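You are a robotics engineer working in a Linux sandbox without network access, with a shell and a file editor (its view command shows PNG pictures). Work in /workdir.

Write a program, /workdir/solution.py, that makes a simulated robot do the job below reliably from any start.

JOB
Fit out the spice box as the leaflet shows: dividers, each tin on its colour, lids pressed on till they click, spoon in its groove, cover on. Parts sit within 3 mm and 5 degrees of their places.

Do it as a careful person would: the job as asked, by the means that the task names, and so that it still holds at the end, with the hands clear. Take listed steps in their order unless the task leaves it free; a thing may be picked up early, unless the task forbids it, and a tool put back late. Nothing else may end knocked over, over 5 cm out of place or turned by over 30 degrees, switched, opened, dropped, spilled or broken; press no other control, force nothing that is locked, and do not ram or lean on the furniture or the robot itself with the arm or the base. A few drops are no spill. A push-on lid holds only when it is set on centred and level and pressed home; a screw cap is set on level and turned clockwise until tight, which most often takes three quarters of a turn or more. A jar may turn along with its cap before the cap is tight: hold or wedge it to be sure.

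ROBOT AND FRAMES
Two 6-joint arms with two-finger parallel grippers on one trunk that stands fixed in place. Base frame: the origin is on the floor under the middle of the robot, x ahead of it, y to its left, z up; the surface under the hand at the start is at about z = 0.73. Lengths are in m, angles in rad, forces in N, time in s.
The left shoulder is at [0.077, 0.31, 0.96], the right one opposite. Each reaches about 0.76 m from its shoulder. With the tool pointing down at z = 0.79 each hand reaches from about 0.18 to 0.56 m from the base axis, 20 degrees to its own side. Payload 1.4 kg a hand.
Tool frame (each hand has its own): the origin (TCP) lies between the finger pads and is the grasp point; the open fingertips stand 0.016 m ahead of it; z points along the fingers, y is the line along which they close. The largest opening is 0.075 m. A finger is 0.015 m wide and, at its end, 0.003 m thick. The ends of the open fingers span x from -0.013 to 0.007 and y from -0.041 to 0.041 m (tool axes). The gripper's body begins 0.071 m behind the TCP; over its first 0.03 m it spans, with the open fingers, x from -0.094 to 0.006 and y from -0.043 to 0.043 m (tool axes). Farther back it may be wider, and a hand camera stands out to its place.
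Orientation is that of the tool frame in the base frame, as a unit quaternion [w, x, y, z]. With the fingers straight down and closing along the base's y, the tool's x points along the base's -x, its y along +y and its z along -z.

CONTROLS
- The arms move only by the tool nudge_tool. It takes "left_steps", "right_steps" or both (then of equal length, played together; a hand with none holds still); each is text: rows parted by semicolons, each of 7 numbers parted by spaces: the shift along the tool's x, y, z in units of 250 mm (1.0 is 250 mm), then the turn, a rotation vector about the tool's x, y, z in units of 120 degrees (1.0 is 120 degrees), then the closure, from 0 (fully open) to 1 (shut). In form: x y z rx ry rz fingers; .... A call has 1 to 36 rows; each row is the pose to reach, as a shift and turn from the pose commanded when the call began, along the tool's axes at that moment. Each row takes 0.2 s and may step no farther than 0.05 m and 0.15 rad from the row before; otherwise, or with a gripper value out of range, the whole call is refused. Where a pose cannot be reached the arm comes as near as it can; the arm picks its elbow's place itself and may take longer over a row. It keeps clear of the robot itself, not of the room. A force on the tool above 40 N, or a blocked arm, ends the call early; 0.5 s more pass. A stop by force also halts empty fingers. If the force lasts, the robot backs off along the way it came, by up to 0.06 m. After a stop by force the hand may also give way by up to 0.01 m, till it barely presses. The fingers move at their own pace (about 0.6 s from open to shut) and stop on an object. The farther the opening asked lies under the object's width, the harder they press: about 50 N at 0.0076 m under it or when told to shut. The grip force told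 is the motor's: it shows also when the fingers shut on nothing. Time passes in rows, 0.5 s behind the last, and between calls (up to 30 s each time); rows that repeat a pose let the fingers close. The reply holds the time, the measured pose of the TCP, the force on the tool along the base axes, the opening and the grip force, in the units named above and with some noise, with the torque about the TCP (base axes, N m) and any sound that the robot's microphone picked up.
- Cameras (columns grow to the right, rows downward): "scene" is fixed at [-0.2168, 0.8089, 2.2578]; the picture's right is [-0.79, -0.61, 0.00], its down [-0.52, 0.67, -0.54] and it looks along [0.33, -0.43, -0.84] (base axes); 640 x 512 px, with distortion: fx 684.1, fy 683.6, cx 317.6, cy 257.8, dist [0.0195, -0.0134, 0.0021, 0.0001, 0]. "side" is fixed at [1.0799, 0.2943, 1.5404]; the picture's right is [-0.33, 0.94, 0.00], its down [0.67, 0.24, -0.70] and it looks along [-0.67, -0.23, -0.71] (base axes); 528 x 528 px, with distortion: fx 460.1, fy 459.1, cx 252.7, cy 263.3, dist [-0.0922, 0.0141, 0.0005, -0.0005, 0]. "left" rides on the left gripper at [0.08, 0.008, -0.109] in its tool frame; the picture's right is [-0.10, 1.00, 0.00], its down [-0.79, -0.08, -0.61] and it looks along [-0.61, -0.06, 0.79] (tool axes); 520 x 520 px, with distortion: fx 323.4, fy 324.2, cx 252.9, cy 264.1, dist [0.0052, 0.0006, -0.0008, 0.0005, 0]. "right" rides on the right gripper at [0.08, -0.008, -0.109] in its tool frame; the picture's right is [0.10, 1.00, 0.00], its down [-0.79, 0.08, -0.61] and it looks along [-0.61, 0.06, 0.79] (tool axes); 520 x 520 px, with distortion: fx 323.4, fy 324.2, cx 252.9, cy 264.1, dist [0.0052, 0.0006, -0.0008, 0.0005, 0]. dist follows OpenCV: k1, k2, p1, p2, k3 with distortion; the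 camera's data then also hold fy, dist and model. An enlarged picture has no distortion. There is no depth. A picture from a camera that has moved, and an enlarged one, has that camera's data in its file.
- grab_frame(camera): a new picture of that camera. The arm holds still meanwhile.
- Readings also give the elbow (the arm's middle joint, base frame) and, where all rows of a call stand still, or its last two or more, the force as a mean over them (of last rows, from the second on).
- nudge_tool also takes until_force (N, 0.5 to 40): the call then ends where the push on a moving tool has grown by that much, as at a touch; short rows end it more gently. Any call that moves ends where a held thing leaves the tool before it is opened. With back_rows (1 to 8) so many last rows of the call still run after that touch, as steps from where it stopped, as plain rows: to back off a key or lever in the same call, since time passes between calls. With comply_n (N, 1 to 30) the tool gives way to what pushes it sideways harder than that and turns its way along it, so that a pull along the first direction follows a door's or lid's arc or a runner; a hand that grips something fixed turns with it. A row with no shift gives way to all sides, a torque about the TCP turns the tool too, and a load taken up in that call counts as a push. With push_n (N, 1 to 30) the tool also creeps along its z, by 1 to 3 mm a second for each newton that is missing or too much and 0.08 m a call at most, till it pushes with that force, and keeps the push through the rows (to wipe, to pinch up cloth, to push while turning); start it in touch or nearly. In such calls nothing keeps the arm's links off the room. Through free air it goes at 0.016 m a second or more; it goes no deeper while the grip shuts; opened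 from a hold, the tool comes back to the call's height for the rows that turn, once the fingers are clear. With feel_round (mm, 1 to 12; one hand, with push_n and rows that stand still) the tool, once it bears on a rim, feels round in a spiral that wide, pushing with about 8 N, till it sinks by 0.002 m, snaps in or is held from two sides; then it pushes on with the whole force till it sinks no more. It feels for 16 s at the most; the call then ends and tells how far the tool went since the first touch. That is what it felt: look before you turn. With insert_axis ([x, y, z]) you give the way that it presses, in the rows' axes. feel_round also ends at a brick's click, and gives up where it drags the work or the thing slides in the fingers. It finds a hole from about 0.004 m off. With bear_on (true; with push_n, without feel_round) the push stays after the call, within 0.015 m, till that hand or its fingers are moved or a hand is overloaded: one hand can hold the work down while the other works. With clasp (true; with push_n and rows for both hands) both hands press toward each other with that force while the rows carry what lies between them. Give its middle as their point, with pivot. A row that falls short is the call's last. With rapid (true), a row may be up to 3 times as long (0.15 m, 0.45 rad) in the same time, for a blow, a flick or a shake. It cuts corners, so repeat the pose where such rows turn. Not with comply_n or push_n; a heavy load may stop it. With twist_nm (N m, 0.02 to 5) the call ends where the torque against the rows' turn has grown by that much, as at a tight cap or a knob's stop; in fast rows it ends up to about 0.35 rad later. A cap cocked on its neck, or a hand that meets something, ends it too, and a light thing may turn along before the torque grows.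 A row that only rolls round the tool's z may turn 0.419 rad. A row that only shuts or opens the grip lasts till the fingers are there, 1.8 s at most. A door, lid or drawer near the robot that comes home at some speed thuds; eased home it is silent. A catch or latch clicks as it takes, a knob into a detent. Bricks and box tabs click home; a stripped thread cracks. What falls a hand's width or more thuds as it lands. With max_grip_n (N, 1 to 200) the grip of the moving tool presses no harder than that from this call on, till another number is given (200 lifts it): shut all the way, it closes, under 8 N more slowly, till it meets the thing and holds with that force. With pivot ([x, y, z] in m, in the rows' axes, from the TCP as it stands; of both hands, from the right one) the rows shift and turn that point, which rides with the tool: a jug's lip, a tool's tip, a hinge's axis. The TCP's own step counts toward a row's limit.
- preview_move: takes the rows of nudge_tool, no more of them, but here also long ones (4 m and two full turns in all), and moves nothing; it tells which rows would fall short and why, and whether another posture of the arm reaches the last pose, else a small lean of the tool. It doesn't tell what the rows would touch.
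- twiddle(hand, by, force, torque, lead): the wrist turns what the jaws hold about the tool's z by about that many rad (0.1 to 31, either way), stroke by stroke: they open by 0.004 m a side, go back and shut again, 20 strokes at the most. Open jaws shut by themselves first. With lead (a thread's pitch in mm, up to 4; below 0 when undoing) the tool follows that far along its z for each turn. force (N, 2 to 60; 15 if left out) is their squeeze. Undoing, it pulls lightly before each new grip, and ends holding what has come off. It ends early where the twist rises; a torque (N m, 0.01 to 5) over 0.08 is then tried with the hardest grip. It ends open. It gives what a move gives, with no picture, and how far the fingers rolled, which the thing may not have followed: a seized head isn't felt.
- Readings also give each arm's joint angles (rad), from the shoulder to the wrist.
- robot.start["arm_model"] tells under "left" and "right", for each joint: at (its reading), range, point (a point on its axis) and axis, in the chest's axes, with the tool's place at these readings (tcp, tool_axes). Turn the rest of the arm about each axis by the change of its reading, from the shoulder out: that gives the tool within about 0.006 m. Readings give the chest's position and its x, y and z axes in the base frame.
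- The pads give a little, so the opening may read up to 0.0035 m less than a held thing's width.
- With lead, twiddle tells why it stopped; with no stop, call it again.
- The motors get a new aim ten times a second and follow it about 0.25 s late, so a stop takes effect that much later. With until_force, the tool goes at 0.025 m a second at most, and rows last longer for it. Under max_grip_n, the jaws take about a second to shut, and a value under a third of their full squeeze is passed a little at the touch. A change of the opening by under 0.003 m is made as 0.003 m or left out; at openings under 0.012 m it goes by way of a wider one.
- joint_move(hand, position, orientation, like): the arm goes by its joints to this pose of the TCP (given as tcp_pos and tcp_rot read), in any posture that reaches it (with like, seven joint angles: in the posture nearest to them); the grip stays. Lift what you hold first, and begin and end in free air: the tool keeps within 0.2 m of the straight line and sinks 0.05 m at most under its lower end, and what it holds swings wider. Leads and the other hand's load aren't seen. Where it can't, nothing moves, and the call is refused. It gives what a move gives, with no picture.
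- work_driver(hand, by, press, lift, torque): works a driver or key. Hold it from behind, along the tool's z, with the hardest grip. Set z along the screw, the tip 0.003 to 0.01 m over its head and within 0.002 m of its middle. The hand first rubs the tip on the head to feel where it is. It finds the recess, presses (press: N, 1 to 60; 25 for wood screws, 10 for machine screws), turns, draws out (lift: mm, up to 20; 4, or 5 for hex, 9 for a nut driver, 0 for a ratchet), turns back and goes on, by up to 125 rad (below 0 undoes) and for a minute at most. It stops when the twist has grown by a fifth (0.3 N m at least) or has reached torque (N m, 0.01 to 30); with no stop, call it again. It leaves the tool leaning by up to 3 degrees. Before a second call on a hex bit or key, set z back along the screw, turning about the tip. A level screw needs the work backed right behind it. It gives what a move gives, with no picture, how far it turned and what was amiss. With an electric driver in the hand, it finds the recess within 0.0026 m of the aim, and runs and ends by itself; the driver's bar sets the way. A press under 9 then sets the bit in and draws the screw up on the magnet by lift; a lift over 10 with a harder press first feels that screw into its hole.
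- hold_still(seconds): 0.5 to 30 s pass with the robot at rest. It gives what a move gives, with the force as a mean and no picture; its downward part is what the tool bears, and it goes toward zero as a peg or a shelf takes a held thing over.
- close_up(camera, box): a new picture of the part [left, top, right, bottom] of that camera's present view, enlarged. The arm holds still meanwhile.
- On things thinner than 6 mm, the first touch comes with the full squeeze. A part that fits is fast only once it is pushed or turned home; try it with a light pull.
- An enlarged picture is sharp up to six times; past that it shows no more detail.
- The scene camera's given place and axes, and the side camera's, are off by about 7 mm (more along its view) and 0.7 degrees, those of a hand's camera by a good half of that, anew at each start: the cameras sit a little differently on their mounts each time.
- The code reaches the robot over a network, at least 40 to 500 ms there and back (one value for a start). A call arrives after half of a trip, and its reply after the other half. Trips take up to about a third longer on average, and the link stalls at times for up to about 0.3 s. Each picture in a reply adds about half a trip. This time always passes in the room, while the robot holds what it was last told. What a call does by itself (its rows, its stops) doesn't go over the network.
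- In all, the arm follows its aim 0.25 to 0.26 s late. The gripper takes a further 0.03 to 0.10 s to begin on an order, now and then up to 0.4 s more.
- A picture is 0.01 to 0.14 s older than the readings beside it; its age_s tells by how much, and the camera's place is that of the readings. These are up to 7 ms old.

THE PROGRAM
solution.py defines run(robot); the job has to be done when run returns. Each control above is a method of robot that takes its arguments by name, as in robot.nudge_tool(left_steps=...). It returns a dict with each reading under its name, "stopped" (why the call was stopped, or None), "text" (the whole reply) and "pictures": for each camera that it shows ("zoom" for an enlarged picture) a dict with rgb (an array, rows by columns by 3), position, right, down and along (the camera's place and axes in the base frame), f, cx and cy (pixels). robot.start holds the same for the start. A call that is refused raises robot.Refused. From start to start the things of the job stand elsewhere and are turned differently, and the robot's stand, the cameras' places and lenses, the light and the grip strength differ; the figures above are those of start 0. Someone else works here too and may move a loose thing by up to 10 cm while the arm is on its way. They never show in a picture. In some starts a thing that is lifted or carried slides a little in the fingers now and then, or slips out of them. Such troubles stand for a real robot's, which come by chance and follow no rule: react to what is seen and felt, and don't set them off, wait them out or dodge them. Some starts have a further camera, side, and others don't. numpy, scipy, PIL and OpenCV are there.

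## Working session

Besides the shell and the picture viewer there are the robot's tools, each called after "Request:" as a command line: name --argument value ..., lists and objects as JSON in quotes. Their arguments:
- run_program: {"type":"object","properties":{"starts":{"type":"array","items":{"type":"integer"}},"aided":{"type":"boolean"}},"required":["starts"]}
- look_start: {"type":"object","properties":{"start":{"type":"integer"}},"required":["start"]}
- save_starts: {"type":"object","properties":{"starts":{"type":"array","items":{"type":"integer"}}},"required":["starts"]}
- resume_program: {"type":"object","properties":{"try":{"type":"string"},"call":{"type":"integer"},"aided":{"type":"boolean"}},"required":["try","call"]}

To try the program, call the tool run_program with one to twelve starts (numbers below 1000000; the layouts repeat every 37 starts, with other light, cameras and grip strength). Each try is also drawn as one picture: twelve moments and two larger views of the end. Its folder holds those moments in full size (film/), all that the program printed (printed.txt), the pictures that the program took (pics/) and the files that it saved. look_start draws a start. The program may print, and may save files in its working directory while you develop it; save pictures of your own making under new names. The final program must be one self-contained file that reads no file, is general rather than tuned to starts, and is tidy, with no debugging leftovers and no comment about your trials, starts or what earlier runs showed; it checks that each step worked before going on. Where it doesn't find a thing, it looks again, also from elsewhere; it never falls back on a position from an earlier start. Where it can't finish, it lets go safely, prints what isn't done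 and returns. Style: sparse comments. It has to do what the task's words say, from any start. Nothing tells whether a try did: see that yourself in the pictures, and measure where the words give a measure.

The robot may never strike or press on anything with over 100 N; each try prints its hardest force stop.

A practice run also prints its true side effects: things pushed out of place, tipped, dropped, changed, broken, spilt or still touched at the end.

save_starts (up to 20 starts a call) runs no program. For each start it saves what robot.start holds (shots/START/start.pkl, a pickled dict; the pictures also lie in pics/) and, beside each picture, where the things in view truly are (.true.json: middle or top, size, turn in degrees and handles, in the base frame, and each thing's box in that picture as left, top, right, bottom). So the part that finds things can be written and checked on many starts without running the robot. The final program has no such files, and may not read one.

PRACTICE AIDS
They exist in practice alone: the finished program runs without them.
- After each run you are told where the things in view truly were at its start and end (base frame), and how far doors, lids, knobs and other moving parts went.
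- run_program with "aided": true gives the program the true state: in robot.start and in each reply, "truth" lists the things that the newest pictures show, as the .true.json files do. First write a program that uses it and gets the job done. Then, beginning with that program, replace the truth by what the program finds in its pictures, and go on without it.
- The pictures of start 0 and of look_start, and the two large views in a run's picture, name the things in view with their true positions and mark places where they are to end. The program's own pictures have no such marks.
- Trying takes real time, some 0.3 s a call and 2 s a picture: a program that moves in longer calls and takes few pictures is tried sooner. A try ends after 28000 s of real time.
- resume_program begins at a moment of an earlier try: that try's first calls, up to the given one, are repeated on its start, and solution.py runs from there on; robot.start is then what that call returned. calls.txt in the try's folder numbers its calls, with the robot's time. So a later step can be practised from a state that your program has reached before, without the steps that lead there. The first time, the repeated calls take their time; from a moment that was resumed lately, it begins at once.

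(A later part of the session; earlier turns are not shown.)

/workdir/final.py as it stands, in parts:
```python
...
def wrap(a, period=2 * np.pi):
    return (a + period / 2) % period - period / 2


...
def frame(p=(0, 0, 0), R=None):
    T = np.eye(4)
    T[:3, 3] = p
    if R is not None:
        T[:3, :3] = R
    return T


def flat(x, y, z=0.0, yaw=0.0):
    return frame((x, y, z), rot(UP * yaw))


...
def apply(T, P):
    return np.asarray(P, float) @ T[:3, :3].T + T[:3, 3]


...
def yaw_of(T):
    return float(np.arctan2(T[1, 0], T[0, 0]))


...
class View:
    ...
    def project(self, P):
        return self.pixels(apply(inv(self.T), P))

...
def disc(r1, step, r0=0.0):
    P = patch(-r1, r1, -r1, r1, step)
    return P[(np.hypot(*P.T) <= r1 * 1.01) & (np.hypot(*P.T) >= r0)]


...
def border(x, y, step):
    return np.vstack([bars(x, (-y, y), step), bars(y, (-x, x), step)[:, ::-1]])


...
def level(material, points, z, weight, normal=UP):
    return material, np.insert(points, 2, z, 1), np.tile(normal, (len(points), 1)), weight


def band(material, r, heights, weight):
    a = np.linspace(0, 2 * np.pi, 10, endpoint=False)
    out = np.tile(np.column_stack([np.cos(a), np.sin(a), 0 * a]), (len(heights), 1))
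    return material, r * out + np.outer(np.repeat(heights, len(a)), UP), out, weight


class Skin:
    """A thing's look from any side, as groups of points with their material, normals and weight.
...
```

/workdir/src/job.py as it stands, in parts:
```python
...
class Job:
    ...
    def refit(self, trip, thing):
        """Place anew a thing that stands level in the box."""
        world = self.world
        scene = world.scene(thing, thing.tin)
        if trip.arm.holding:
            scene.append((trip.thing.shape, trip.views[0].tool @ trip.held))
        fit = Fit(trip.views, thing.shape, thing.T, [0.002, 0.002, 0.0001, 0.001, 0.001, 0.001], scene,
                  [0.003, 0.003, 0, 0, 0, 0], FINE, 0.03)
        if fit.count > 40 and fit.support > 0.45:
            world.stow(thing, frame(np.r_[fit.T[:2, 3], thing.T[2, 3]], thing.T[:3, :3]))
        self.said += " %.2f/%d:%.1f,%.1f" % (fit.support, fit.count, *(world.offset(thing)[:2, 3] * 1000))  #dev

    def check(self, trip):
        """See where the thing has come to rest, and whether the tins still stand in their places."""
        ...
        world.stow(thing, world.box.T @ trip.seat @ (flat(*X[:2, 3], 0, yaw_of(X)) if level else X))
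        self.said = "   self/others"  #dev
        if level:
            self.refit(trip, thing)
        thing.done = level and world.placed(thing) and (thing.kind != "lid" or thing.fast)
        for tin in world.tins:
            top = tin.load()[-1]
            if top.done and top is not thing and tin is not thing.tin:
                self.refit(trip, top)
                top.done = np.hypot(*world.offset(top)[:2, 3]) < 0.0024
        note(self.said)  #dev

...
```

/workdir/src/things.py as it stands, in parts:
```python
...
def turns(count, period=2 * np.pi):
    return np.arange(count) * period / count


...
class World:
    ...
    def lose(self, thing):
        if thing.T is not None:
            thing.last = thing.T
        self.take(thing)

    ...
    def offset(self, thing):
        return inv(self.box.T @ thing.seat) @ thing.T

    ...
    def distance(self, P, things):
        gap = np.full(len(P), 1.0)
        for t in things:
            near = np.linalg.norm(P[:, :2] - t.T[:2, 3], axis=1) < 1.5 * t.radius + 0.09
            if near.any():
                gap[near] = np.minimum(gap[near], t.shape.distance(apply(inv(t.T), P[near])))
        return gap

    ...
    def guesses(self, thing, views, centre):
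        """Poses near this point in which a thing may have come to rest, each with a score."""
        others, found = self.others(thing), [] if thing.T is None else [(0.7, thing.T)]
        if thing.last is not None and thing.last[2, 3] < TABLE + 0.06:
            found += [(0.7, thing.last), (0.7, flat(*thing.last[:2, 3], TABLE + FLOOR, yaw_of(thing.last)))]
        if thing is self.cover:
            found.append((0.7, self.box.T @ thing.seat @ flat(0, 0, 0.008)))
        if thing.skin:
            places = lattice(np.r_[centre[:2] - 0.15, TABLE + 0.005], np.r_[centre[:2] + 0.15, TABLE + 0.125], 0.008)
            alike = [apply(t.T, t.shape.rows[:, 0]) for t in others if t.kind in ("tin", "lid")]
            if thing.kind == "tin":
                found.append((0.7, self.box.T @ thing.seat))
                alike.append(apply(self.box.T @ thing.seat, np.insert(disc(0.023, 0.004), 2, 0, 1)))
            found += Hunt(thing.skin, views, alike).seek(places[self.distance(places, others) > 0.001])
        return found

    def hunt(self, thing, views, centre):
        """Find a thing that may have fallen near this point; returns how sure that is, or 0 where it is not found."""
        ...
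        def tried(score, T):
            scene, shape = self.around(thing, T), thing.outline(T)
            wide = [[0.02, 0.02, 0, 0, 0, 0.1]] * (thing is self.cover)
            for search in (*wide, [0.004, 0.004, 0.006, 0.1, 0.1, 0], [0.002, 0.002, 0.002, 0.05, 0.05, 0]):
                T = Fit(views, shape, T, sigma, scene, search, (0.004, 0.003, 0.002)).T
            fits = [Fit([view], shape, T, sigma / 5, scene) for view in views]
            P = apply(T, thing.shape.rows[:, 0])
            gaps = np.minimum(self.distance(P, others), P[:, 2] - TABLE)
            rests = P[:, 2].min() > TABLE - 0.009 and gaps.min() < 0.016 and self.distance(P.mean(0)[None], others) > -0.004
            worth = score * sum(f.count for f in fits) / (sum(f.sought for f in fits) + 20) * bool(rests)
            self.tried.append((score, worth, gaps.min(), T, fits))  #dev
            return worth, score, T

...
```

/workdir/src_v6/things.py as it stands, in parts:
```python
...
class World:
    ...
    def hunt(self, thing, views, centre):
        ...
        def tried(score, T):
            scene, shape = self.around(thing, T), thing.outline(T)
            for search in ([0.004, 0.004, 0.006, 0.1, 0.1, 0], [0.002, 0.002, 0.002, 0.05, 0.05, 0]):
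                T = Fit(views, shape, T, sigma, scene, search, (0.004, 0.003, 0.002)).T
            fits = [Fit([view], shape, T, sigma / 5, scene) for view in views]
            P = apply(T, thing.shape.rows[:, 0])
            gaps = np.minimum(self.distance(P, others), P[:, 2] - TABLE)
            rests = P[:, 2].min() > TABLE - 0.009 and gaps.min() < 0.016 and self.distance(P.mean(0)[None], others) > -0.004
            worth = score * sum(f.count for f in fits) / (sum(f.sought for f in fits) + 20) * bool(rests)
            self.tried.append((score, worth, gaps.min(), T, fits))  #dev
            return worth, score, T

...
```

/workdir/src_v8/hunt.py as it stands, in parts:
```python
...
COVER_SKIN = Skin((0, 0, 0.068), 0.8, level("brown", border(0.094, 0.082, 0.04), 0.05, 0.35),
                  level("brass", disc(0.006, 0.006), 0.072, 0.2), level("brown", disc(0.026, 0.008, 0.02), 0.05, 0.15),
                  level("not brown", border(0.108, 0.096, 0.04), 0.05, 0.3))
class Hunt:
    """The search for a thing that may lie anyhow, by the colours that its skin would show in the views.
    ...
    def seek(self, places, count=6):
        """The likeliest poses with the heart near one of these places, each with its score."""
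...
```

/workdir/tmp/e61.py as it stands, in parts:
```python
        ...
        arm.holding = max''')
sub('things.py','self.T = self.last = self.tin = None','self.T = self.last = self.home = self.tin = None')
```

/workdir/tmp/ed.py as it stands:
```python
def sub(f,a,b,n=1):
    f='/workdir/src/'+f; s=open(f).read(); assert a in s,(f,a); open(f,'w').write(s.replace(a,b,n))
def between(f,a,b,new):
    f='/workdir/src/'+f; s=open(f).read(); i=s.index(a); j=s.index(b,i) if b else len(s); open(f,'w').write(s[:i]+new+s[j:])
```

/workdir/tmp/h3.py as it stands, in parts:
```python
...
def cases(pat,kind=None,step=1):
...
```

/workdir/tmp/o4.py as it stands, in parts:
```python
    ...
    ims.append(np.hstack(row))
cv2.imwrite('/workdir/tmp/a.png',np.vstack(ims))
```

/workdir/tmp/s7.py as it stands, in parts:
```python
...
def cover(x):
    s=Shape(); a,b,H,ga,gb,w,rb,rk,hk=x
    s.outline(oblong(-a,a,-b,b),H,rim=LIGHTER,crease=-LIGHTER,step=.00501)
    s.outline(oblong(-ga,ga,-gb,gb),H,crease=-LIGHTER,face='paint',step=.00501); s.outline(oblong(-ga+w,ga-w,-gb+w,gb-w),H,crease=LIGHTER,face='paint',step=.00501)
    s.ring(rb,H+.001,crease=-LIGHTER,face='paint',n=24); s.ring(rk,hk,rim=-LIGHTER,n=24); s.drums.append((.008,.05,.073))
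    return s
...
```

```bash
cd /workdir && grep -v "^  obs\|guess\|  feel\|  push" runs/058*/notes.txt | cut -c1-200 | head -70; grep -h "self/others" runs/048*/notes.txt runs/051*/notes.txt | awk 'NF==8' | tr ' ' '\n' | grep '/' | grep -v self | awk -F'[/:]' '{print $1, $2}' | sort -n | head -30 | tr '\n' ';'
```

```text
cover left final cost 0.32 lean 0 bend 1.12 0.96 t 1114.5 call 615
 seen 0.88/347 -0.8 -0.4 -0.4 0.1 -0.1 -0.0 z 0.5 c 618
 seen 0.89/304 -0.7 0.0 0.1 0.0 0.0 -0.0 z 0.6 c 620
 down -0.6 [-0.6, -0.2, 1.9]
 trim 2 0.3 0.3 1.4 0.2
 grip 0.023 57.9
DROP 0.03680484235720348 4.347311508262336
TROUBLE the left hand has lost its hold c 629
 find cover 0 2 0.00 0.00 False c 635
 find cover 1 4 0.00 0.00 False c 639
 find cover 2 6 0.00 0.00 False c 643
 find cover 3 8 0.00 0.00 False c 647
 find cover 4 10 0.00 0.00 False c 651
 find cover 5 12 0.00 0.00 False c 656
 find cover 6 14 0.00 0.00 False c 660
 find cover 7 16 0.00 0.00 False c 664
 find cover 8 18 0.00 0.40 True c 668
cover left final cost 0.53 lean 5 bend 1.15 1.13 t 1283.3 call 668
 seen 0.09/35 -7.5 -3.5 -4.6 0.6 -0.4 -0.7 z 40.3 c 670
TROUBLE the cover is not where it was c 670
 find cover 0 2 0.00 0.00 False c 676
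 find cover 1 4 0.00 0.00 False c 680
 find cover 2 6 0.00 0.00 False c 684
 find cover 3 8 0.00 0.00 False c 688
 find cover 4 10 0.00 0.00 False c 692
 find cover 5 12 0.00 0.00 False c 697
 find cover 6 14 0.00 0.00 False c 701
 find cover 7 16 0.00 0.00 False c 705
 find cover 8 18 0.00 0.00 False c 709
TROUBLE the cover was not found c 709
 find cover 0 2 0.00 0.00 False c 715
 find cover 1 4 0.00 0.00 False c 719
 find cover 2 6 0.00 0.00 False c 723
 find cover 3 8 0.00 0.00 False c 727
 find cover 4 10 0.00 0.00 False c 731
 find cover 5 12 0.00 0.00 False c 736
 find cover 6 14 0.00 0.00 False c 740
 find cover 7 16 0.00 0.00 False c 744
 find cover 8 18 0.00 0.41 True c 748
cover left final cost 1.15 lean 10 bend 1.39 0.94 t 1578.9 call 748
 seen 0.23/76 5.1 0.1 4.0 -0.9 -1.1 2.8 z 48.3 c 750
TROUBLE the cover is not where it was c 750
 find cover 0 2 0.00 0.00 False c 756
 find cover 1 4 0.00 0.00 False c 760
 find cover 2 6 0.00 0.00 False c 764
 find cover 3 8 0.00 0.43 True c 768
cover left final cost 0.71 lean 5 bend 0.91 1.05 t 1652.2 call 768
 seen 0.96/340 -6.3 -3.9 4.2 -0.4 2.0 0.3 z 42.5 c 770
 seen 0.94/301 -0.4 1.0 -0.3 0.0 -0.0 0.1 z 42.5 c 772
 down -0.6 [0.2, 0.6, 0.8]
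 trim 2 -0.1 0.0 0.8 -0.0
 grip 0.023 58.3
  rests 0.6 0.2 0.5 -0.3 0.4 -0.0 | 0.83/209 | 0.62/383 0.1 -0.0 0.1 0.0 -0.0 -0.0 0.73/396 -0.1 0.1 -0.1 -0.0 -0.0 0.0 c 786
   self/others 0.81/203:0.5,0.4 0.90/170:-0.5,-2.6 0.88/154:0.6,1.0 0.70/49:1.3,0.8 0.22/30:-0.3,-1.6 0.82/156:-2.4,-1.6 0.73/71:-1.6,1.6
lid of the red tin left inside cost 1.22 lean 25 bend 0.95 0.95 t 1707.5 call 787
 seen 0.91/92 2.1 1.1 -0.9 0.1 -0.0 -0.0 z 44.1 c 790
 seen 0.88/69 -1.8 -0.3 0.4 0.0 0.0 -0.0 z 44.5 c 792
 down -0.8 [-0.5, -0.5, 2.5]
 trim 0 -0.3 -1.2 0.8 0.2
 grip 0.0134 57.9
   trimmed 7
  rests 1.4 -1.1 -0.0 0.3 0.4 -0.4 | 0.93/175 | 0.60/380 -0.1 0.1 0.1 -0.0 0.0 0.0 0.66/191 1.2 -0.3 1.1 -0.0 -0.0 -0.0 c 811
   self/others 0.87/164:1.8,0.2 0.87/160:0.4,1.0 0.84/85:1.5,-0.1 0.22/42:-0.3,-1.6 0.80/74:-1.0,1.3
lid of the black tin left inside cost 0.37 lean 10 bend 1.10 1.10 t 1739.1 call 812
 seen 0.80/80 2.9 -0.3 0.6 -0.0 -0.0 0.0 z 45.6 c 815
 seen 0.86/71 -1.6 0.3 0.3 -0.0 -0.0 0.0 z 45.9 c 817
 down 0.7 [-0.7, 0.2, 2.3]
 trim 3 -0.2 0.3 -0.0 -0.0
 grip 0.0132 57.7
   trimmed 6
0.32 39;0.36 28;0.45 48;0.51 121;0.52 54;0.54 79;0.57 98;0.58 77;0.60 143;0.60 78;0.62 155;0.63 108;0.66 54;0.66 69;0.66 77;0.67 130;0.67 84;0.69 134;0.70 80;0.71 138;0.71 82;0.72 119;0.72 133;0.72 94;0.73 141;0.73 142;0.73 96;0.74 101;0.75 129;0.75 138;
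```

```bash
cd /workdir && for f in runs/04[3-8]*/notes.txt runs/051*/notes.txt; do n=$(grep -c '^cover' $f); if [ $n -gt 1 ]; then echo "== $f"; sed -n '/^cover/,$p' $f | grep -E "^cover|TROUBLE|DROP" | cut -c1-70 | head -8; fi; done; cat src/hunt.py
```

```text
== runs/043_start23/notes.txt
cover left final cost 0.73 lean 15 bend 0.87 0.99 t 1854.4 call 1074
cover left final cost 0.57 lean 5 bend 0.93 0.93 t 1936.9 call 1118
cover left final cost 0.57 lean 5 bend 0.92 0.93 t 1991.6 call 1144
TROUBLE the cover does not go on c 1211
cover left final cost 0.57 lean 5 bend 0.93 0.93 t 2195.1 call 1245
== runs/043_start5/notes.txt
cover left final cost 0.20 lean 0 bend 1.01 1.07 t 1704.6 call 817
TROUBLE the left hand has lost its hold c 826
cover left final cost 0.23 lean 5 bend 0.95 0.99 t 1735.5 call 833
== runs/043_start9/notes.txt
cover left final cost 0.37 lean 0 bend 0.96 1.16 t 2184.9 call 1036
TROUBLE the cover does not go on c 1103
TROUBLE the cover does not go on c 1164
TROUBLE the cover does not go on c 1227
cover left final cost 0.37 lean 10 bend 0.88 1.08 t 2696.1 call 1232
TROUBLE the cover does not go on c 1297
TROUBLE the cover is not where it was c 1344
TROUBLE the cover is not where it was c 1350
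== runs/046_start11/notes.txt
cover left final cost 1.08 lean 15 bend 0.80 0.82 t 2720.5 call 1103
TROUBLE the cover is not where it was c 1120
TROUBLE the cover is not where it was c 1126
TROUBLE the cover is not where it was c 1131
cover left final cost 1.07 lean 15 bend 0.82 0.82 t 2802.7 call 1137
== runs/047_start44/notes.txt
cover left final cost 0.11 lean 5 bend 1.19 1.12 t 1374.4 call 716
TROUBLE the left hand has lost its hold c 728
cover left final cost 0.11 lean 5 bend 1.14 1.12 t 1416.5 call 736
== runs/048_start66/notes.txt
cover left final cost 0.11 lean 5 bend 1.05 1.16 t 1400.8 call 826
cover left final cost 0.10 lean 5 bend 1.15 1.14 t 1444.0 call 850
cover left final cost 0.10 lean 5 bend 1.15 1.14 t 1488.9 call 873
cover left final cost 0.10 lean 5 bend 1.15 1.14 t 1532.5 call 896
cover left final cost 0.10 lean 5 bend 1.15 1.14 t 1578.2 call 921
cover left final cost 0.10 lean 5 bend 1.15 1.14 t 1624.3 call 946
cover left final cost 0.10 lean 5 bend 1.15 1.14 t 1668.6 call 969
cover left final cost 0.10 lean 5 bend 1.15 1.14 t 1713.4 call 992
== runs/048_start68/notes.txt
cover left final cost 0.03 lean 0 bend 1.13 1.22 t 1291.2 call 638
cover left final cost 0.02 lean 0 bend 1.20 1.20 t 1339.1 call 662
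cover left final cost 0.02 lean 0 bend 1.20 1.20 t 1394.7 call 691
cover left final cost 0.02 lean 0 bend 1.20 1.20 t 1443.4 call 716
cover left final cost 0.02 lean 0 bend 1.20 1.20 t 1489.9 call 739
cover left final cost 0.02 lean 0 bend 1.20 1.20 t 1540.3 call 765
cover left final cost 0.02 lean 0 bend 1.20 1.20 t 1589.6 call 790
cover left final cost 0.02 lean 0 bend 1.20 1.20 t 1639.4 call 816
from find import *  #dev


def level(material, points, z, weight, normal=UP):
    return material, np.insert(points, 2, z, 1), np.tile(normal, (len(points), 1)), weight


def band(material, r, heights, weight):
    a = np.linspace(0, 2 * np.pi, 10, endpoint=False)
    out = np.tile(np.column_stack([np.cos(a), np.sin(a), 0 * a]), (len(heights), 1))
    return material, r * out + np.outer(np.repeat(heights, len(a)), UP), out, weight


class Skin:
    """A thing's look from any side, as groups of points with their material, normals and weight.

    Its heart is a point that shows one of its first two materials from most sides; it may lie tipped by up to `tumble`.
    """

    def __init__(self, heart, tumble, *groups):
        self.heart, self.tumble, self.groups = np.array(heart), tumble, groups
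        self.materials = {group[0] for group in groups if not group[0].startswith("not ")}


def tin_skin(colour):
    filling = FILLINGS[colour]
    return Skin((0, 0, 0.021), 2.0, band(colour, 0.0237, (0.011, 0.019, 0.028), 0.4),
                level("shaded " + filling, disc(0.016, 0.008), 0.037, 0.2), level("mirror", disc(0.016, 0.008), 0, 0.15, -UP),
                band("not " + colour, 0.023, (0.002, 0.038), 0.15), band("not " + colour, 0.034, (0.019,), 0.1),
                level("not shaded " + filling, disc(0.024, 0.008, 0.022), 0.041, 0.1))


LID_SKIN = Skin((0, 0, 0.008), 1.2, level("steel", disc(0.021, 0.007, 0.013), 0.008, 0.45),
                level("knob", disc(0.003, 0.003), 0.023, 0.15), band("knob", 0.006, (0.018,), 0.15),
                level("not steel", disc(0.034, 0.0085, 0.03), 0.004, 0.25))
SPOON_SKIN = Skin((0.038, 0, 0.005), 0.8, level("steel", patch(-0.05, 0.02, 0, 0, 0.007), 0.003, 0.35),
                  level("steel", disc(0.007, 0.007) + [0.038, 0], 0.005, 0.3),
                  level("not steel", bars(0.032, (-0.01, 0.01), 0.016) - [0.018, 0], 0.003, 0.25),
                  level("not steel", np.array([[-0.06, 0], [0.06, 0], [0.038, 0.016], [0.038, -0.016]]), 0.004, 0.1))
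COVER_SKIN = Skin((0, 0, 0.068), 0.8, level("brown", border(0.094, 0.082, 0.04), 0.05, 0.35),
                  level("brass", disc(0.006, 0.006), 0.072, 0.2), level("brown", disc(0.026, 0.008, 0.02), 0.05, 0.15),
                  level("not brown", border(0.108, 0.096, 0.04), 0.05, 0.3))


class Hunt:
    """The search for a thing that may lie anyhow, by the colours that its skin would show in the views.

    What lies in the hull of one of the sets of points `known` tells nothing.
    """

    def __init__(self, skin, views, known):
        self.skin, self.rng, self.maps = skin, np.random.default_rng(0), []
        for view in views:
            maps = {m: likeness(view, m, slice(None)).reshape(view.h, view.w) for m in skin.materials}
            maps.update({"not " + m: 1 - like for m, like in maps.items()})
            maps["any"] = cv2.blur(np.maximum(*(maps[group[0]] * group[3] for group in skin.groups[:2])), (7, 7))
            view = copy.copy(view)
            view.blocked = view.blocked.copy()
            for P in known:
                view.block(P, 0.004)
            self.maps.append((view, maps))

    def look(self, material, P, N=None):
        """For each row of points: how like the material they are where they show, and how much of them shows."""
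        like = seen = 0
        for view, maps in self.maps:
            uv = view.project(P)
            u, v = (np.clip(uv[..., k] + 0.5, 0, view.w - 1).astype(int) for k in (0, 1))
            shows = view.clear(uv) * (1 if N is None else np.clip(np.sum(N * unit(view.T[:3, 3] - P), -1) - 0.2, 0, 1))
            like, seen = like + np.mean(shows * maps[material][v, u], -1), seen + np.mean(shows, -1)
        return (like + 0.012) / (seen + 0.03), seen

    def scores(self, hearts, R):
        total, possible = 0.0, True
        for material, P, N, weight in self.skin.groups:
            P = hearts[:, None] + (P - self.skin.heart) @ R.transpose(0, 2, 1)
            total = total + weight * np.log(self.look(material, P, N @ R.transpose(0, 2, 1))[0] + 0.03)
            if material in self.skin.materials:
                possible &= P[..., 2].min(1) > TABLE - 0.008
        return np.exp(total - 0.06 * np.linalg.norm(R[:, :2, 2], axis=1)) * possible

    def turns(self, spread):
        return Rotation.from_rotvec(self.rng.normal(size=spread.shape) * spread).as_matrix()

    def seek(self, places, count=6):
        """The likeliest poses with the heart near one of these places, each with its score."""
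        like, seen = self.look("any", places[:, None])
        places = places[np.argsort(-like * np.minimum(seen, 2))[:300]]
        found = []
        for tipped in self.skin.tumble * np.array([0.05, 0.2, 0.4, 0.8]):
            hearts = np.repeat(places, 40, 0) + self.rng.uniform(-0.003, 0.003, (40 * len(places), 3))
            R = self.turns(np.tile([0.7 * tipped, 0.7 * tipped, 0], (len(hearts), 1)))
            R = R @ self.turns(np.tile([0, 0, 9.0], (len(hearts), 1)))
            best = np.argsort(-self.scores(hearts, R) * (R[:, 2, 2] > np.cos(self.skin.tumble)))[:15]
            found.append((hearts[best], R[best]))
        hearts, R = (np.concatenate(c) for c in zip(*found))
        for size in 0.8 ** np.arange(9):
            spread = np.tile(np.outer(np.linspace(0, size, 50), np.ones(3)), (len(R), 1))
            tried = np.repeat(hearts, 50, 0) + self.rng.normal(size=spread.shape) * 0.005 * spread
            turned = np.repeat(R, 50, 0) @ self.turns(0.2 * spread)
            scores = self.scores(tried, turned).reshape(-1, 50)
            best = scores.argmax(1) + 50 * np.arange(len(R))
            hearts, R, scores = tried[best], turned[best], scores.max(1)
        chosen = []
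        for k in np.argsort(-scores):
            if all(np.linalg.norm(hearts[k] - hearts[j]) > 0.012 or R[k, :, 2] @ R[j, :, 2] < 0.95 for j in chosen):
                chosen.append(k)
        return [(scores[k], frame(hearts[k] - R[k] @ self.skin.heart, R[k])) for k in chosen[:count]]
```

```bash
cd /workdir && grep -l "hunt.pkl" tmp/*.py *.py; for f in $(grep -l "find cover" runs/0[45]*/notes.txt); do echo $f $(grep -c "find cover" $f); done; f=$(grep -l "hunt.pkl" tmp/*.py | tail -1); cat $f
```

```text
tmp/h3.py
runs/042_start19/notes.txt 1
runs/043_start5/notes.txt 1
runs/043_start9/notes.txt 1
runs/047_start44/notes.txt 1
runs/048_start66/notes.txt 9
runs/048_start68/notes.txt 18
runs/056_start112/notes.txt 8
runs/057_start72/notes.txt 12
runs/058_start61/notes.txt 31
runs/059_start70/notes.txt 5
"""h3.py RUNGLOB [kind] [step]: run the hunt again on the recorded views"""
from tmp.h1 import *
from tmp.ev import recs
def hunts(d):
    f=open(d+'/hunt.pkl','rb'); out=[]
    while True:
        try: out.append(pickle.load(f))
        except EOFError: return out
def cases(pat,kind=None,step=1):
    for d in sorted(glob.glob(f'/workdir/runs/{pat}')):
        if not os.path.exists(d+'/hunt.pkl'): continue
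        P=Player(d); J=Job(P); W=J.world
        for c,k,centre,last,vs,Ts in hunts(d)[::step]:
            th=W.things[k]
            if kind and th.kind!=kind: continue
            idx=[i for i in sorted(P.pic) if i+P.base<=c and P.L[i][0]=='grab_frame'][-len(vs):]; V=[]
            for i,(T,tool,op,bl) in zip(idx,vs):
                v=View(loadpic(P.pic[i])); v.T,v.tool,v.blocked=T,tool,bl.astype(np.uint8); V.append(v)
            for t,T in zip(W.things,Ts): t.T=T; t.riders={}
            th.T=None; th.last=last if last is not None and last[2,3]>TABLE+.06 else None
            name=NAMES[th.colour] if th.kind=='tin' else dict(lid='tin lid',spoon='spoon',cover='cover',divider='divider')[th.kind]
            tr=[t for l in P.L[:idx[-1]+1] for t in l[2].get('truth',[]) if name in t['name']][-1:] if th.kind!='lid' else [t for i in idx for t in P.L[i][2].get('truth',[]) if name in t['name']]
            yield os.path.basename(d),c,W,th,V,centre,tr
if __name__=='__main__':
    for d,c,W,th,V,centre,tr in cases(sys.argv[1],*sys.argv[2:3],*map(int,sys.argv[3:4])):
        W.tried=[]; sure=W.hunt(th,V,centre); s=sorted((t[1] for t in W.tried),reverse=True)
        if not sure: print(d,c,th.name,'none %.2f'%s[0],'dist %.2f'%min([np.linalg.norm(np.subtract(t['centre'],centre)[:2]) for t in tr] or [9])); continue
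        p=apply(th.T,[0,0,dict(tin=.021,lid=.0117,spoon=.003,cover=.038,divider=.013)[th.kind]]); t=min(tr,key=lambda t:np.linalg.norm(p-t['centre']))
        rival=max([x[1] for x in W.tried if x[3][:3,2]@th.T[:3,2]<.8 or np.linalg.norm(x[3][:3,3]-th.T[:3,3])>.02] or [0])
        print(d,c,th.name,'%.2f (%.2f)'%(sure,rival),(p-t['centre'])*1e3,'tilt %.0f/%d'%(np.degrees(np.arccos(th.T[2,2])),t['tilt']),'axis %.0f'%np.degrees(np.arctan2(th.T[1,2],th.T[0,2])),'yaw',t['yaw'],flush=True)
```

```bash
cd /workdir && cat > tmp/h4.py <<'E'
from tmp.h3 import *
import time
for pat in sys.argv[1:]:
  for d,c,W,th,V,centre,tr in cases(pat,'cover'):
    if not tr or np.linalg.norm(np.subtract(tr[0]['centre'],centre)[:2])>.13: continue
    t=tr[0]; W.tried=[]; th.last=None; t0=time.time(); sure=W.hunt(th,V,centre); b=max(W.tried,key=lambda x:x[1]); p=apply(b[3],[0,0,.038])
    print(d,c,'%.2f best %.2f*%.2f'%(sure,b[0],b[1]/b[0]),(p-t['centre'])*1e3,'tilt %.0f/%d'%(np.degrees(np.arccos(b[3][2,2])),t['tilt']),'dyaw %.0f'%np.degrees(wrap(yaw_of(b[3])-np.radians(t['yaw']),np.pi)),'| knob',min(np.linalg.norm(apply(T,[0,0,.068])-t['centre']-[0,0,.03]) for s,T in W.guesses(th,V,centre)[1:]).round(3),'%.0fs'%(time.time()-t0),flush=True)
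E
./py tmp/h4.py '056*' '057*' '058*' '059*' 2>&1 | tail -40
```

```text
056_start112 625 0.00 best 0.70*0.24 [15.6 -0.5  0.6] tilt 2/17 dyaw 7 | knob 0.107 10s
056_start112 641 0.00 best 0.70*0.24 [20.5  5.   0.9] tilt 1/17 dyaw 2 | knob 0.051 7s
057_start72 629 0.00 best 0.70*0.26 [  2.9 -46.7   2.2] tilt 10/15 dyaw 6 | knob 0.09 10s
057_start72 645 0.58 best 0.83*0.70 [-19.3 -11.6   0.8] tilt 16/15 dyaw -89 | knob 0.03 10s
057_start72 654 0.00 best 0.70*0.20 [  8.4 -61.    3.8] tilt 2/15 dyaw 8 | knob 0.087 8s
057_start72 675 0.00 best 0.70*0.30 [ -3.9 -33.7   6.3] tilt 9/16 dyaw 5 | knob 0.086 8s
057_start72 696 0.00 best 0.70*0.30 [ -57.5 -321.4   33.7] tilt 1/0 dyaw -69 | knob 0.036 8s
058_start61 635 0.00 best 0.70*0.26 [ 4.4 22.6 -0.7] tilt 7/19 dyaw 1 | knob 0.045 10s
058_start61 651 0.00 best 0.70*0.18 [ 4.8 29.8 -6.9] tilt 3/19 dyaw -1 | knob 0.056 9s
058_start61 676 0.00 best 0.70*0.22 [ 3.8 22.   0.8] tilt 2/19 dyaw 1 | knob 0.074 11s
058_start61 692 0.00 best 0.72*0.20 [-59.8  16.3 -21.9] tilt 4/19 dyaw -6 | knob 0.079 9s
058_start61 715 0.00 best 0.70*0.22 [ 3.4 21.7  0.7] tilt 2/19 dyaw 1 | knob 0.044 10s
058_start61 731 0.00 best 0.70*0.18 [26.8 28.8  1.5] tilt 6/19 dyaw -5 | knob 0.029 7s
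058_start61 756 0.00 best 0.70*0.21 [ 2.6 22.3 -0.8] tilt 1/19 dyaw 1 | knob 0.071 9s
059_start70 643 0.00 best 0.70*0.20 [-1.2 76.8 10.7] tilt 4/14 dyaw -5 | knob 0.017 11s
059_start70 659 0.64 best 0.73*0.88 [ 0.7  1.4 -0. ] tilt 14/14 dyaw -0 | knob 0.012 9s
```

```bash
cd /workdir && cat > tmp/h5.py <<'E'
from tmp.h3 import *
import time,hunt
SK=Skin((0, 0, 0.068), 0.5, level("brass", disc(0.006, 0.006), 0.072, 0.25), band("brass",0.009,(0.066,),0.15), level("brown", disc(0.03, 0.008, 0.02), 0.05, 0.3),
   level("brown", border(0.094, 0.082, 0.04), 0.05, 0.2), level("not brown", border(0.108, 0.096, 0.04), 0.05, 0.1))
ims=[]
for pat in sys.argv[1:]:
  for d,c,W,th,V,centre,tr in cases(pat,'cover'):
    if not tr or np.linalg.norm(np.subtract(tr[0]['centre'],centre)[:2])>.13: continue
    t=tr[0]; th.last=None; th.skin=SK; t0=time.time(); G=W.guesses(th,V,centre)[1:]
    print(d,c,[('%.2f'%s,((apply(T,[0,0,.068])-t['centre']-[0,0,.03])*1e3).round().tolist()) for s,T in G[:3]],'%.0fs'%(time.time()-t0),flush=True)
    if len(ims)<16:
      for v in V:
        im=np.ascontiguousarray(v.rgb[:,:,::-1]); 
        for s,T in G: cv2.circle(im,tuple(int(x) for x in v.project(apply(T,[0,0,.068]))),5,(0,0,255),1)
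        ims.append(cv2.resize(im,(400,400)))
ims+=[ims[0]*0]*(-len(ims)%4)
cv2.imwrite('/workdir/tmp/a.png',np.vstack([np.hstack(ims[k:k+4]) for k in range(0,len(ims),4)]))
E
./py tmp/h5.py '056*' '057*' '058*' '059*' 2>&1 | tail -40
```

```text
056_start112 625 [('0.75', [-21.0, 5.0, 15.0]), ('0.75', [-14.0, 10.0, 5.0]), ('0.73', [-17.0, 11.0, 5.0])] 4s
056_start112 641 [('0.67', [-9.0, -9.0, -12.0]), ('0.61', [-15.0, -21.0, -24.0]), ('0.59', [-13.0, -89.0, -11.0])] 3s
057_start72 629 [('0.82', [-18.0, 6.0, 10.0]), ('0.79', [-26.0, 1.0, 21.0]), ('0.78', [-10.0, 11.0, -3.0])] 3s
057_start72 645 [('0.83', [-16.0, 9.0, 8.0]), ('0.82', [-11.0, 12.0, -5.0]), ('0.79', [-9.0, 15.0, -5.0])] 3s
057_start72 654 [('0.82', [-25.0, 2.0, 17.0]), ('0.81', [-18.0, 6.0, 8.0]), ('0.80', [-15.0, 12.0, -5.0])] 4s
057_start72 675 [('0.82', [-12.0, -54.0, -65.0]), ('0.79', [-14.0, -43.0, -64.0]), ('0.74', [-13.0, -54.0, -78.0])] 4s
057_start72 696 [('0.90', [-11.0, 2.0, 6.0]), ('0.81', [-9.0, 0.0, 7.0]), ('0.81', [-8.0, 4.0, 4.0])] 3s
058_start61 635 [('0.83', [4.0, -12.0, 3.0]), ('0.80', [3.0, -15.0, 4.0]), ('0.79', [-1.0, -6.0, 12.0])] 4s
058_start61 651 [('0.85', [-2.0, 6.0, 21.0]), ('0.80', [-0.0, -4.0, 10.0]), ('0.76', [4.0, -13.0, 2.0])] 4s
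058_start61 676 [('0.85', [67.0, -44.0, -77.0]), ('0.83', [62.0, -38.0, -65.0]), ('0.83', [85.0, -50.0, -94.0])] 4s
058_start61 692 [('0.82', [-3.0, 3.0, 18.0]), ('0.76', [3.0, -15.0, 3.0]), ('0.75', [4.0, -15.0, 2.0])] 4s
058_start61 715 [('0.85', [66.0, -44.0, -77.0]), ('0.83', [60.0, -38.0, -66.0]), ('0.81', [3.0, -13.0, 3.0])] 4s
058_start61 731 [('0.85', [-3.0, 5.0, 19.0]), ('0.81', [-1.0, -2.0, 11.0]), ('0.77', [-0.0, -4.0, 11.0])] 4s
058_start61 756 [('0.85', [64.0, -42.0, -74.0]), ('0.83', [73.0, -46.0, -83.0]), ('0.82', [63.0, -37.0, -61.0])] 4s
059_start70 643 [('0.83', [3.0, -5.0, 7.0]), ('0.83', [5.0, -7.0, 5.0]), ('0.81', [5.0, -6.0, 5.0])] 4s
059_start70 659 [('0.90', [4.0, -5.0, 5.0]), ('0.80', [4.0, -4.0, 8.0]), ('0.80', [4.0, -3.0, 11.0])] 4s
```

View /workdir/tmp/a.png

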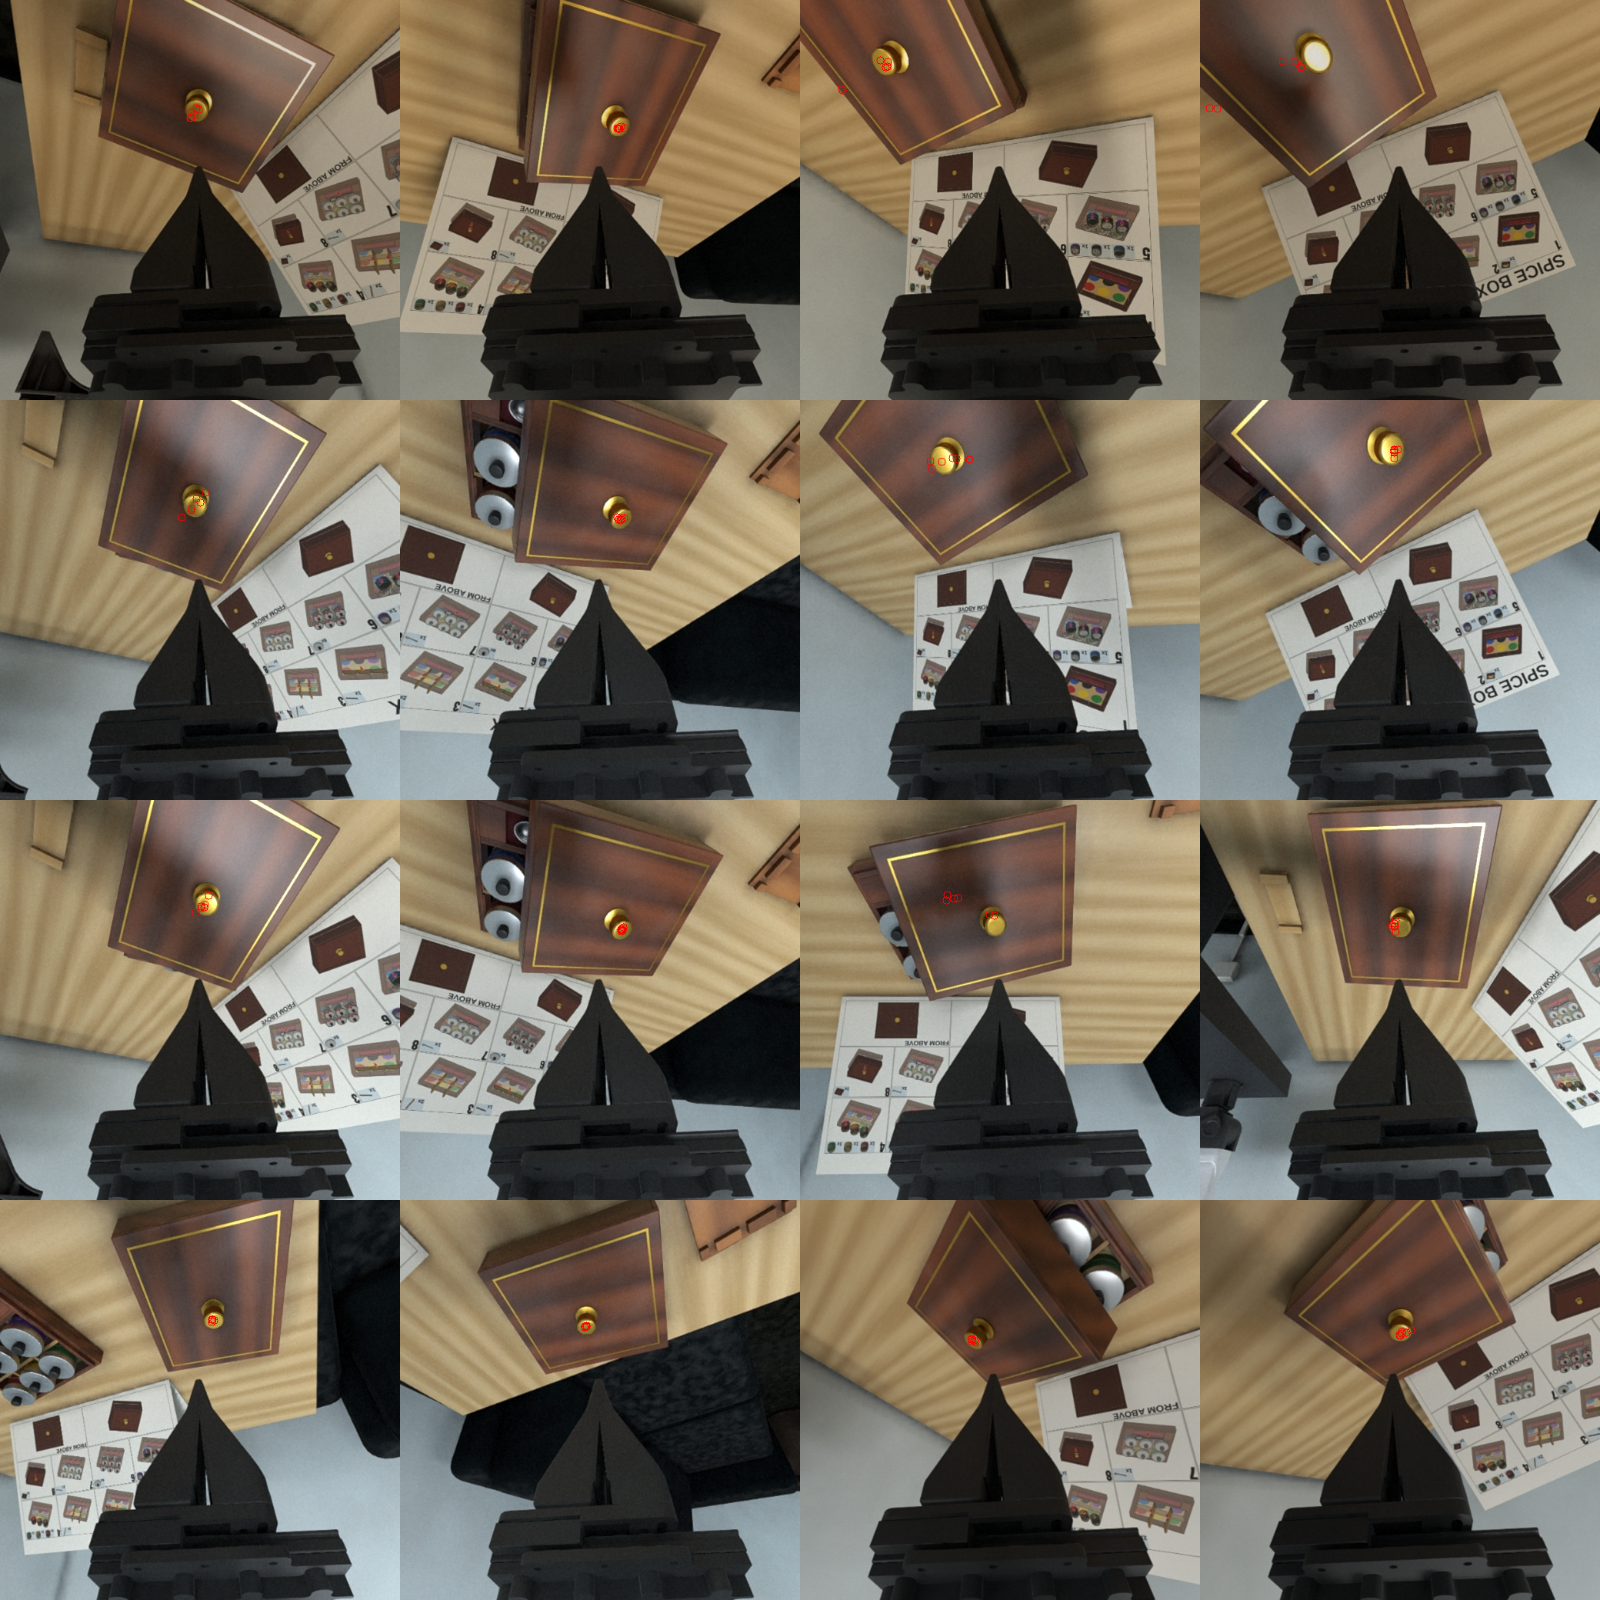

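```bash
cd /workdir && cat > tmp/h6.py <<'E'
from tmp.h3 import *
import time,hunt
SK=Skin((0, 0, 0.068), 0.5, level("brass", disc(0.006, 0.006), 0.072, 0.25), band("brass",0.009,(0.066,),0.15), level("brown", disc(0.03, 0.008, 0.02), 0.05, 0.3),
   level("brown", border(0.094, 0.082, 0.04), 0.05, 0.2), level("not brown", border(0.108, 0.096, 0.04), 0.05, 0.1))
K=frame([0,0,.068])
for pat in sys.argv[1:]:
  for d,c,W,th,V,centre,tr in cases(pat,'cover'):
    if not tr or np.linalg.norm(np.subtract(tr[0]['centre'],centre)[:2])>.13: continue
    t=tr[0]; th.last=None; th.skin=SK; G=W.guesses(th,V,centre)[1:]; t0=time.time(); out=[]
    for s,T in G:
        for view in V:
            X=T
            for search,reach in (([0,0,0,.25,.25,.3],(.008,.006)),([.008,.008,.015,0,0,0],(.005,.003,.002))):
                f=Fit([view],th.shape,X,[.02]*3+[.3]*3,(),search,reach,about=K); X=f.T
            out.append((f.count*f.support,f))
    out.sort(key=lambda o:-o[0]); f=out[0][1]
    print(d,c,' '.join('%.2f'%o[1].support for o in out[:5]),(apply(f.T,[0,0,.038])-t['centre'])*1e3,'tilt %.0f/%d'%(np.degrees(np.arccos(f.T[2,2])),t['tilt']),'dyaw %.0f'%np.degrees(wrap(yaw_of(f.T)-np.radians(t['yaw']),np.pi)),[round(np.degrees(wrap(yaw_of(T)-np.radians(t['yaw']),np.pi))) for s,T in G],'%.0fs'%(time.time()-t0),flush=True)
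E
./py tmp/h6.py '056*' '057*' '058*' '059*' 2>&1 | tail -40
```

```text
056_start112 625 0.55 0.45 0.37 0.38 0.34 [-11.6   1.3   4. ] tilt 15/17 dyaw 2 [-87, -89, -71, 73, 61, 8] 2s
056_start112 641 0.46 0.42 0.34 0.38 0.33 [ -7.2 -28.8 -26.8] tilt 19/17 dyaw -1 [86, 11, 20, -33, 81, -41] 1s
057_start72 629 0.94 0.91 0.55 0.54 0.53 [-10.7   1.5   0.5] tilt 15/15 dyaw -0 [0, -1, -5, 11, -71, 18] 1s
057_start72 645 0.85 0.44 0.41 0.42 0.37 [-11.7   2.7   2.9] tilt 15/15 dyaw -0 [-10, -85, 58, 28, 13, 63] 1s
057_start72 654 0.88 0.91 0.59 0.44 0.35 [-10.9   0.9   0.3] tilt 15/15 dyaw 0 [6, 4, 2, 9, 8, 10] 1s
057_start72 675 0.96 0.49 0.23 0.21 0.18 [-9.1  2.2  2.1] tilt 15/16 dyaw 1 [66, 23, 33, 70, 7, -51] 1s
057_start72 696 0.97 0.93 0.41 0.33 0.31 [-11.6   3.5   2.5] tilt 0/0 dyaw 0 [1, 31, 68, -28] 1s
058_start61 635 0.87 0.87 0.87 0.87 0.87 [ 7.5 -1.8  1.3] tilt 19/19 dyaw 1 [-2, 1, -6, -6, -38, -52] 2s
058_start61 651 0.92 0.45 0.53 0.47 0.36 [ 6.6 -2.1  0.3] tilt 19/19 dyaw 1 [-26, -82, -78, -7, -71, -7] 1s
058_start61 676 0.43 0.38 0.38 0.31 0.26 [ 83.5 -48.4 -86.2] tilt 4/19 dyaw 84 [64, -20, 71, -30, -2, -79] 2s
058_start61 692 0.90 0.92 0.32 0.30 0.27 [ 7.9 -2.1  0.2] tilt 20/19 dyaw 1 [70, -4, -50, 35, -26, -10] 1s
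058_start61 715 0.88 0.84 0.38 0.35 0.34 [ 6.8 -3.   0.6] tilt 19/19 dyaw 0 [67, 79, 1, 86, -38] 1s
058_start61 731 0.92 0.47 0.38 0.41 0.35 [ 6.6 -2.1  0. ] tilt 19/19 dyaw 1 [-26, -31, -6, -72, 4, -58] 1s
058_start61 756 0.32 0.31 0.26 0.22 0.18 [1.6 0.5 5. ] tilt 15/19 dyaw 75 [23, -58, -55, 72, -31] 1s
059_start70 643 0.48 0.42 0.32 0.32 0.31 [-10.1 -10.    9. ] tilt 17/14 dyaw -89 [-88, -71, 31, -77, -74] 1s
059_start70 659 0.95 0.86 0.93 0.64 0.57 [-0.1  1.5  1.1] tilt 14/14 dyaw -0 [1, 34, -25, 11, 13, -44] 1s
```

```bash
cd /workdir && cat > tmp/e62.py <<'E'
import sys; sys.path.insert(0,'/workdir/tmp')
from ed import *
between('hunt.py','COVER_SKIN =','\n\nclass Hunt','''COVER_SKIN = Skin((0, 0, 0.068), 0.5, level("brass", disc(0.006, 0.006), 0.072, 0.35), band("brass", 0.009, (0.066,), 0.25),
                  level("brown", disc(0.03, 0.008, 0.02), 0.05, 0.4))
''')
sub('things.py','''            found += Hunt(thing.skin, views, alike).seek(places[self.distance(places, others) > 0.001])
        return found
''','''            hunted = Hunt(thing.skin, views, alike).seek(places[self.distance(places, others) > 0.001])
            found += self.cover_guesses([T for _, T in hunted], views) if thing is self.cover else hunted
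        return found

    def cover_guesses(self, poses, views):
        """The likeliest poses of the cover that have its knob where one of these has it."""
        knob, fits = frame(COVER_SKIN.heart), []
        for T, view, yaw in itertools.product(poses, views, turns(6, np.pi)):
            T = flat(*apply(T, COVER_SKIN.heart), yaw) @ inv(knob)
            for search, reach in (([0, 0, 0, 0.3, 0.3, 0.3], (0.008, 0.006)), ([0.008, 0.008, 0.015, 0, 0, 0], (0.005, 0.003, 0.002))):
                fit = Fit([view], self.cover.shape, T, [0.02] * 3 + [0.3] * 3, (), search, reach, about=knob)
                T = fit.T
            fits.append(fit)
        return [(0.8, fit.T) for fit in sorted(fits, key=lambda f: -f.count * f.support)[:3]]
''')
sub('things.py','''            wide = [[0.02, 0.02, 0, 0, 0, 0.1]] * (thing is self.cover)
            for search in (*wide, [0.004''','''            for search in ([0.004''')
sub('things.py','''        if thing is self.cover:
            found.append((0.7, self.box.T @ thing.seat @ flat(0, 0, 0.008)))
''','')
sub('things.py','TABLE + 0.125], 0.008)','TABLE + 0.135], 0.008)')
E
./py tmp/e62.py; sed -i "s/,'| knob'.*round(3),/,/" tmp/h4.py; ./py tmp/h4.py '056*' '057*' '058*' '059*' '048_start66' '048_start68' 047_start44 2>&1 | tail -40
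```

```text
056_start112 625 0.74 best 0.80*0.93 [-8.9  3.   0.8] tilt 17/17 dyaw 1 9s
056_start112 641 0.68 best 0.80*0.85 [-9.4  3.1  1.9] tilt 16/17 dyaw 1 8s
057_start72 629 0.72 best 0.80*0.91 [-10.4   1.7  -0.1] tilt 15/15 dyaw -0 12s
057_start72 645 0.74 best 0.80*0.92 [-10.3   2.1   1.1] tilt 15/15 dyaw -0 9s
057_start72 654 0.70 best 0.80*0.88 [-9.9  1.1  0.2] tilt 15/15 dyaw 1 12s
057_start72 675 0.74 best 0.80*0.93 [-9.3  1.6  1.2] tilt 16/16 dyaw 1 10s
057_start72 696 0.75 best 0.80*0.93 [-10.7   2.4   0.5] tilt 0/0 dyaw -0 7s
058_start61 635 0.68 best 0.80*0.85 [ 7.5 -1.9  1.1] tilt 19/19 dyaw 1 10s
058_start61 651 0.71 best 0.80*0.88 [ 7.5 -2.2 -0.4] tilt 20/19 dyaw 1 7s
058_start61 676 0.68 best 0.80*0.85 [ 6.8 -2.1  0.3] tilt 20/19 dyaw 1 10s
058_start61 692 0.71 best 0.80*0.88 [ 7.8 -3.4 -0.7] tilt 20/19 dyaw 1 11s
058_start61 715 0.68 best 0.80*0.85 [ 6.4 -2.1  0.7] tilt 20/19 dyaw 1 11s
058_start61 731 0.70 best 0.80*0.88 [ 7.6 -2.2 -0.7] tilt 20/19 dyaw 1 11s
058_start61 756 0.68 best 0.80*0.85 [ 6.  -2.4  1.2] tilt 19/19 dyaw 0 11s
059_start70 643 0.65 best 0.80*0.81 [-0.   0.7  0.2] tilt 14/14 dyaw -0 9s
059_start70 659 0.70 best 0.80*0.88 [0.2 1.6 0.8] tilt 14/14 dyaw -0 8s
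048_start66 1337 0.74 best 0.80*0.93 [-1.7 -5.   1.1] tilt 1/0 dyaw -1 13s
048_start66 1353 0.71 best 0.80*0.88 [-1.5 -5.  -0.2] tilt 0/0 dyaw -0 14s
048_start68 832 0.66 best 0.80*0.83 [ 5.5 -1.8  1.4] tilt 3/4 dyaw -0 13s
048_start68 848 0.67 best 0.80*0.84 [ 4.7 -1.9 -0.2] tilt 4/4 dyaw -0 12s
048_start68 871 0.66 best 0.80*0.83 [ 5.5 -1.9  1.2] tilt 3/4 dyaw -0 12s
048_start68 887 0.60 best 0.80*0.75 [ 6.  -1.7 -0.7] tilt 4/4 dyaw 0 11s
047_start44 736 0.73 best 0.80*0.91 [1.9 3.3 2.3] tilt 0/0 dyaw 0 8s
```

```bash
cd /workdir && cat > tmp/e63.py <<'E'
import sys; sys.path.insert(0,'/workdir/tmp')
from ed import *
sub('job.py','''        """Place anew a thing that stands level in the box."""''','''        """Place anew a thing that stands level in the box; returns False where it plainly does not stand there."""''')
sub('job.py','''*(world.offset(thing)[:2, 3] * 1000))  #dev
''','''*(world.offset(thing)[:2, 3] * 1000))  #dev
        return fit.support > 0.28 or fit.sought < 100
''')
sub('job.py','''                self.refit(trip, top)
                top.done = np.hypot(*world.offset(top)[:2, 3]) < 0.0024
''','''                there = self.refit(trip, top)
                top.done = there and np.hypot(*world.offset(top)[:2, 3]) < 0.0024
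                if not there:
                    world.lose(top)
''')
E
./py tmp/e63.py; cp pipeline.py solution.py
```

```text
(no output)
```

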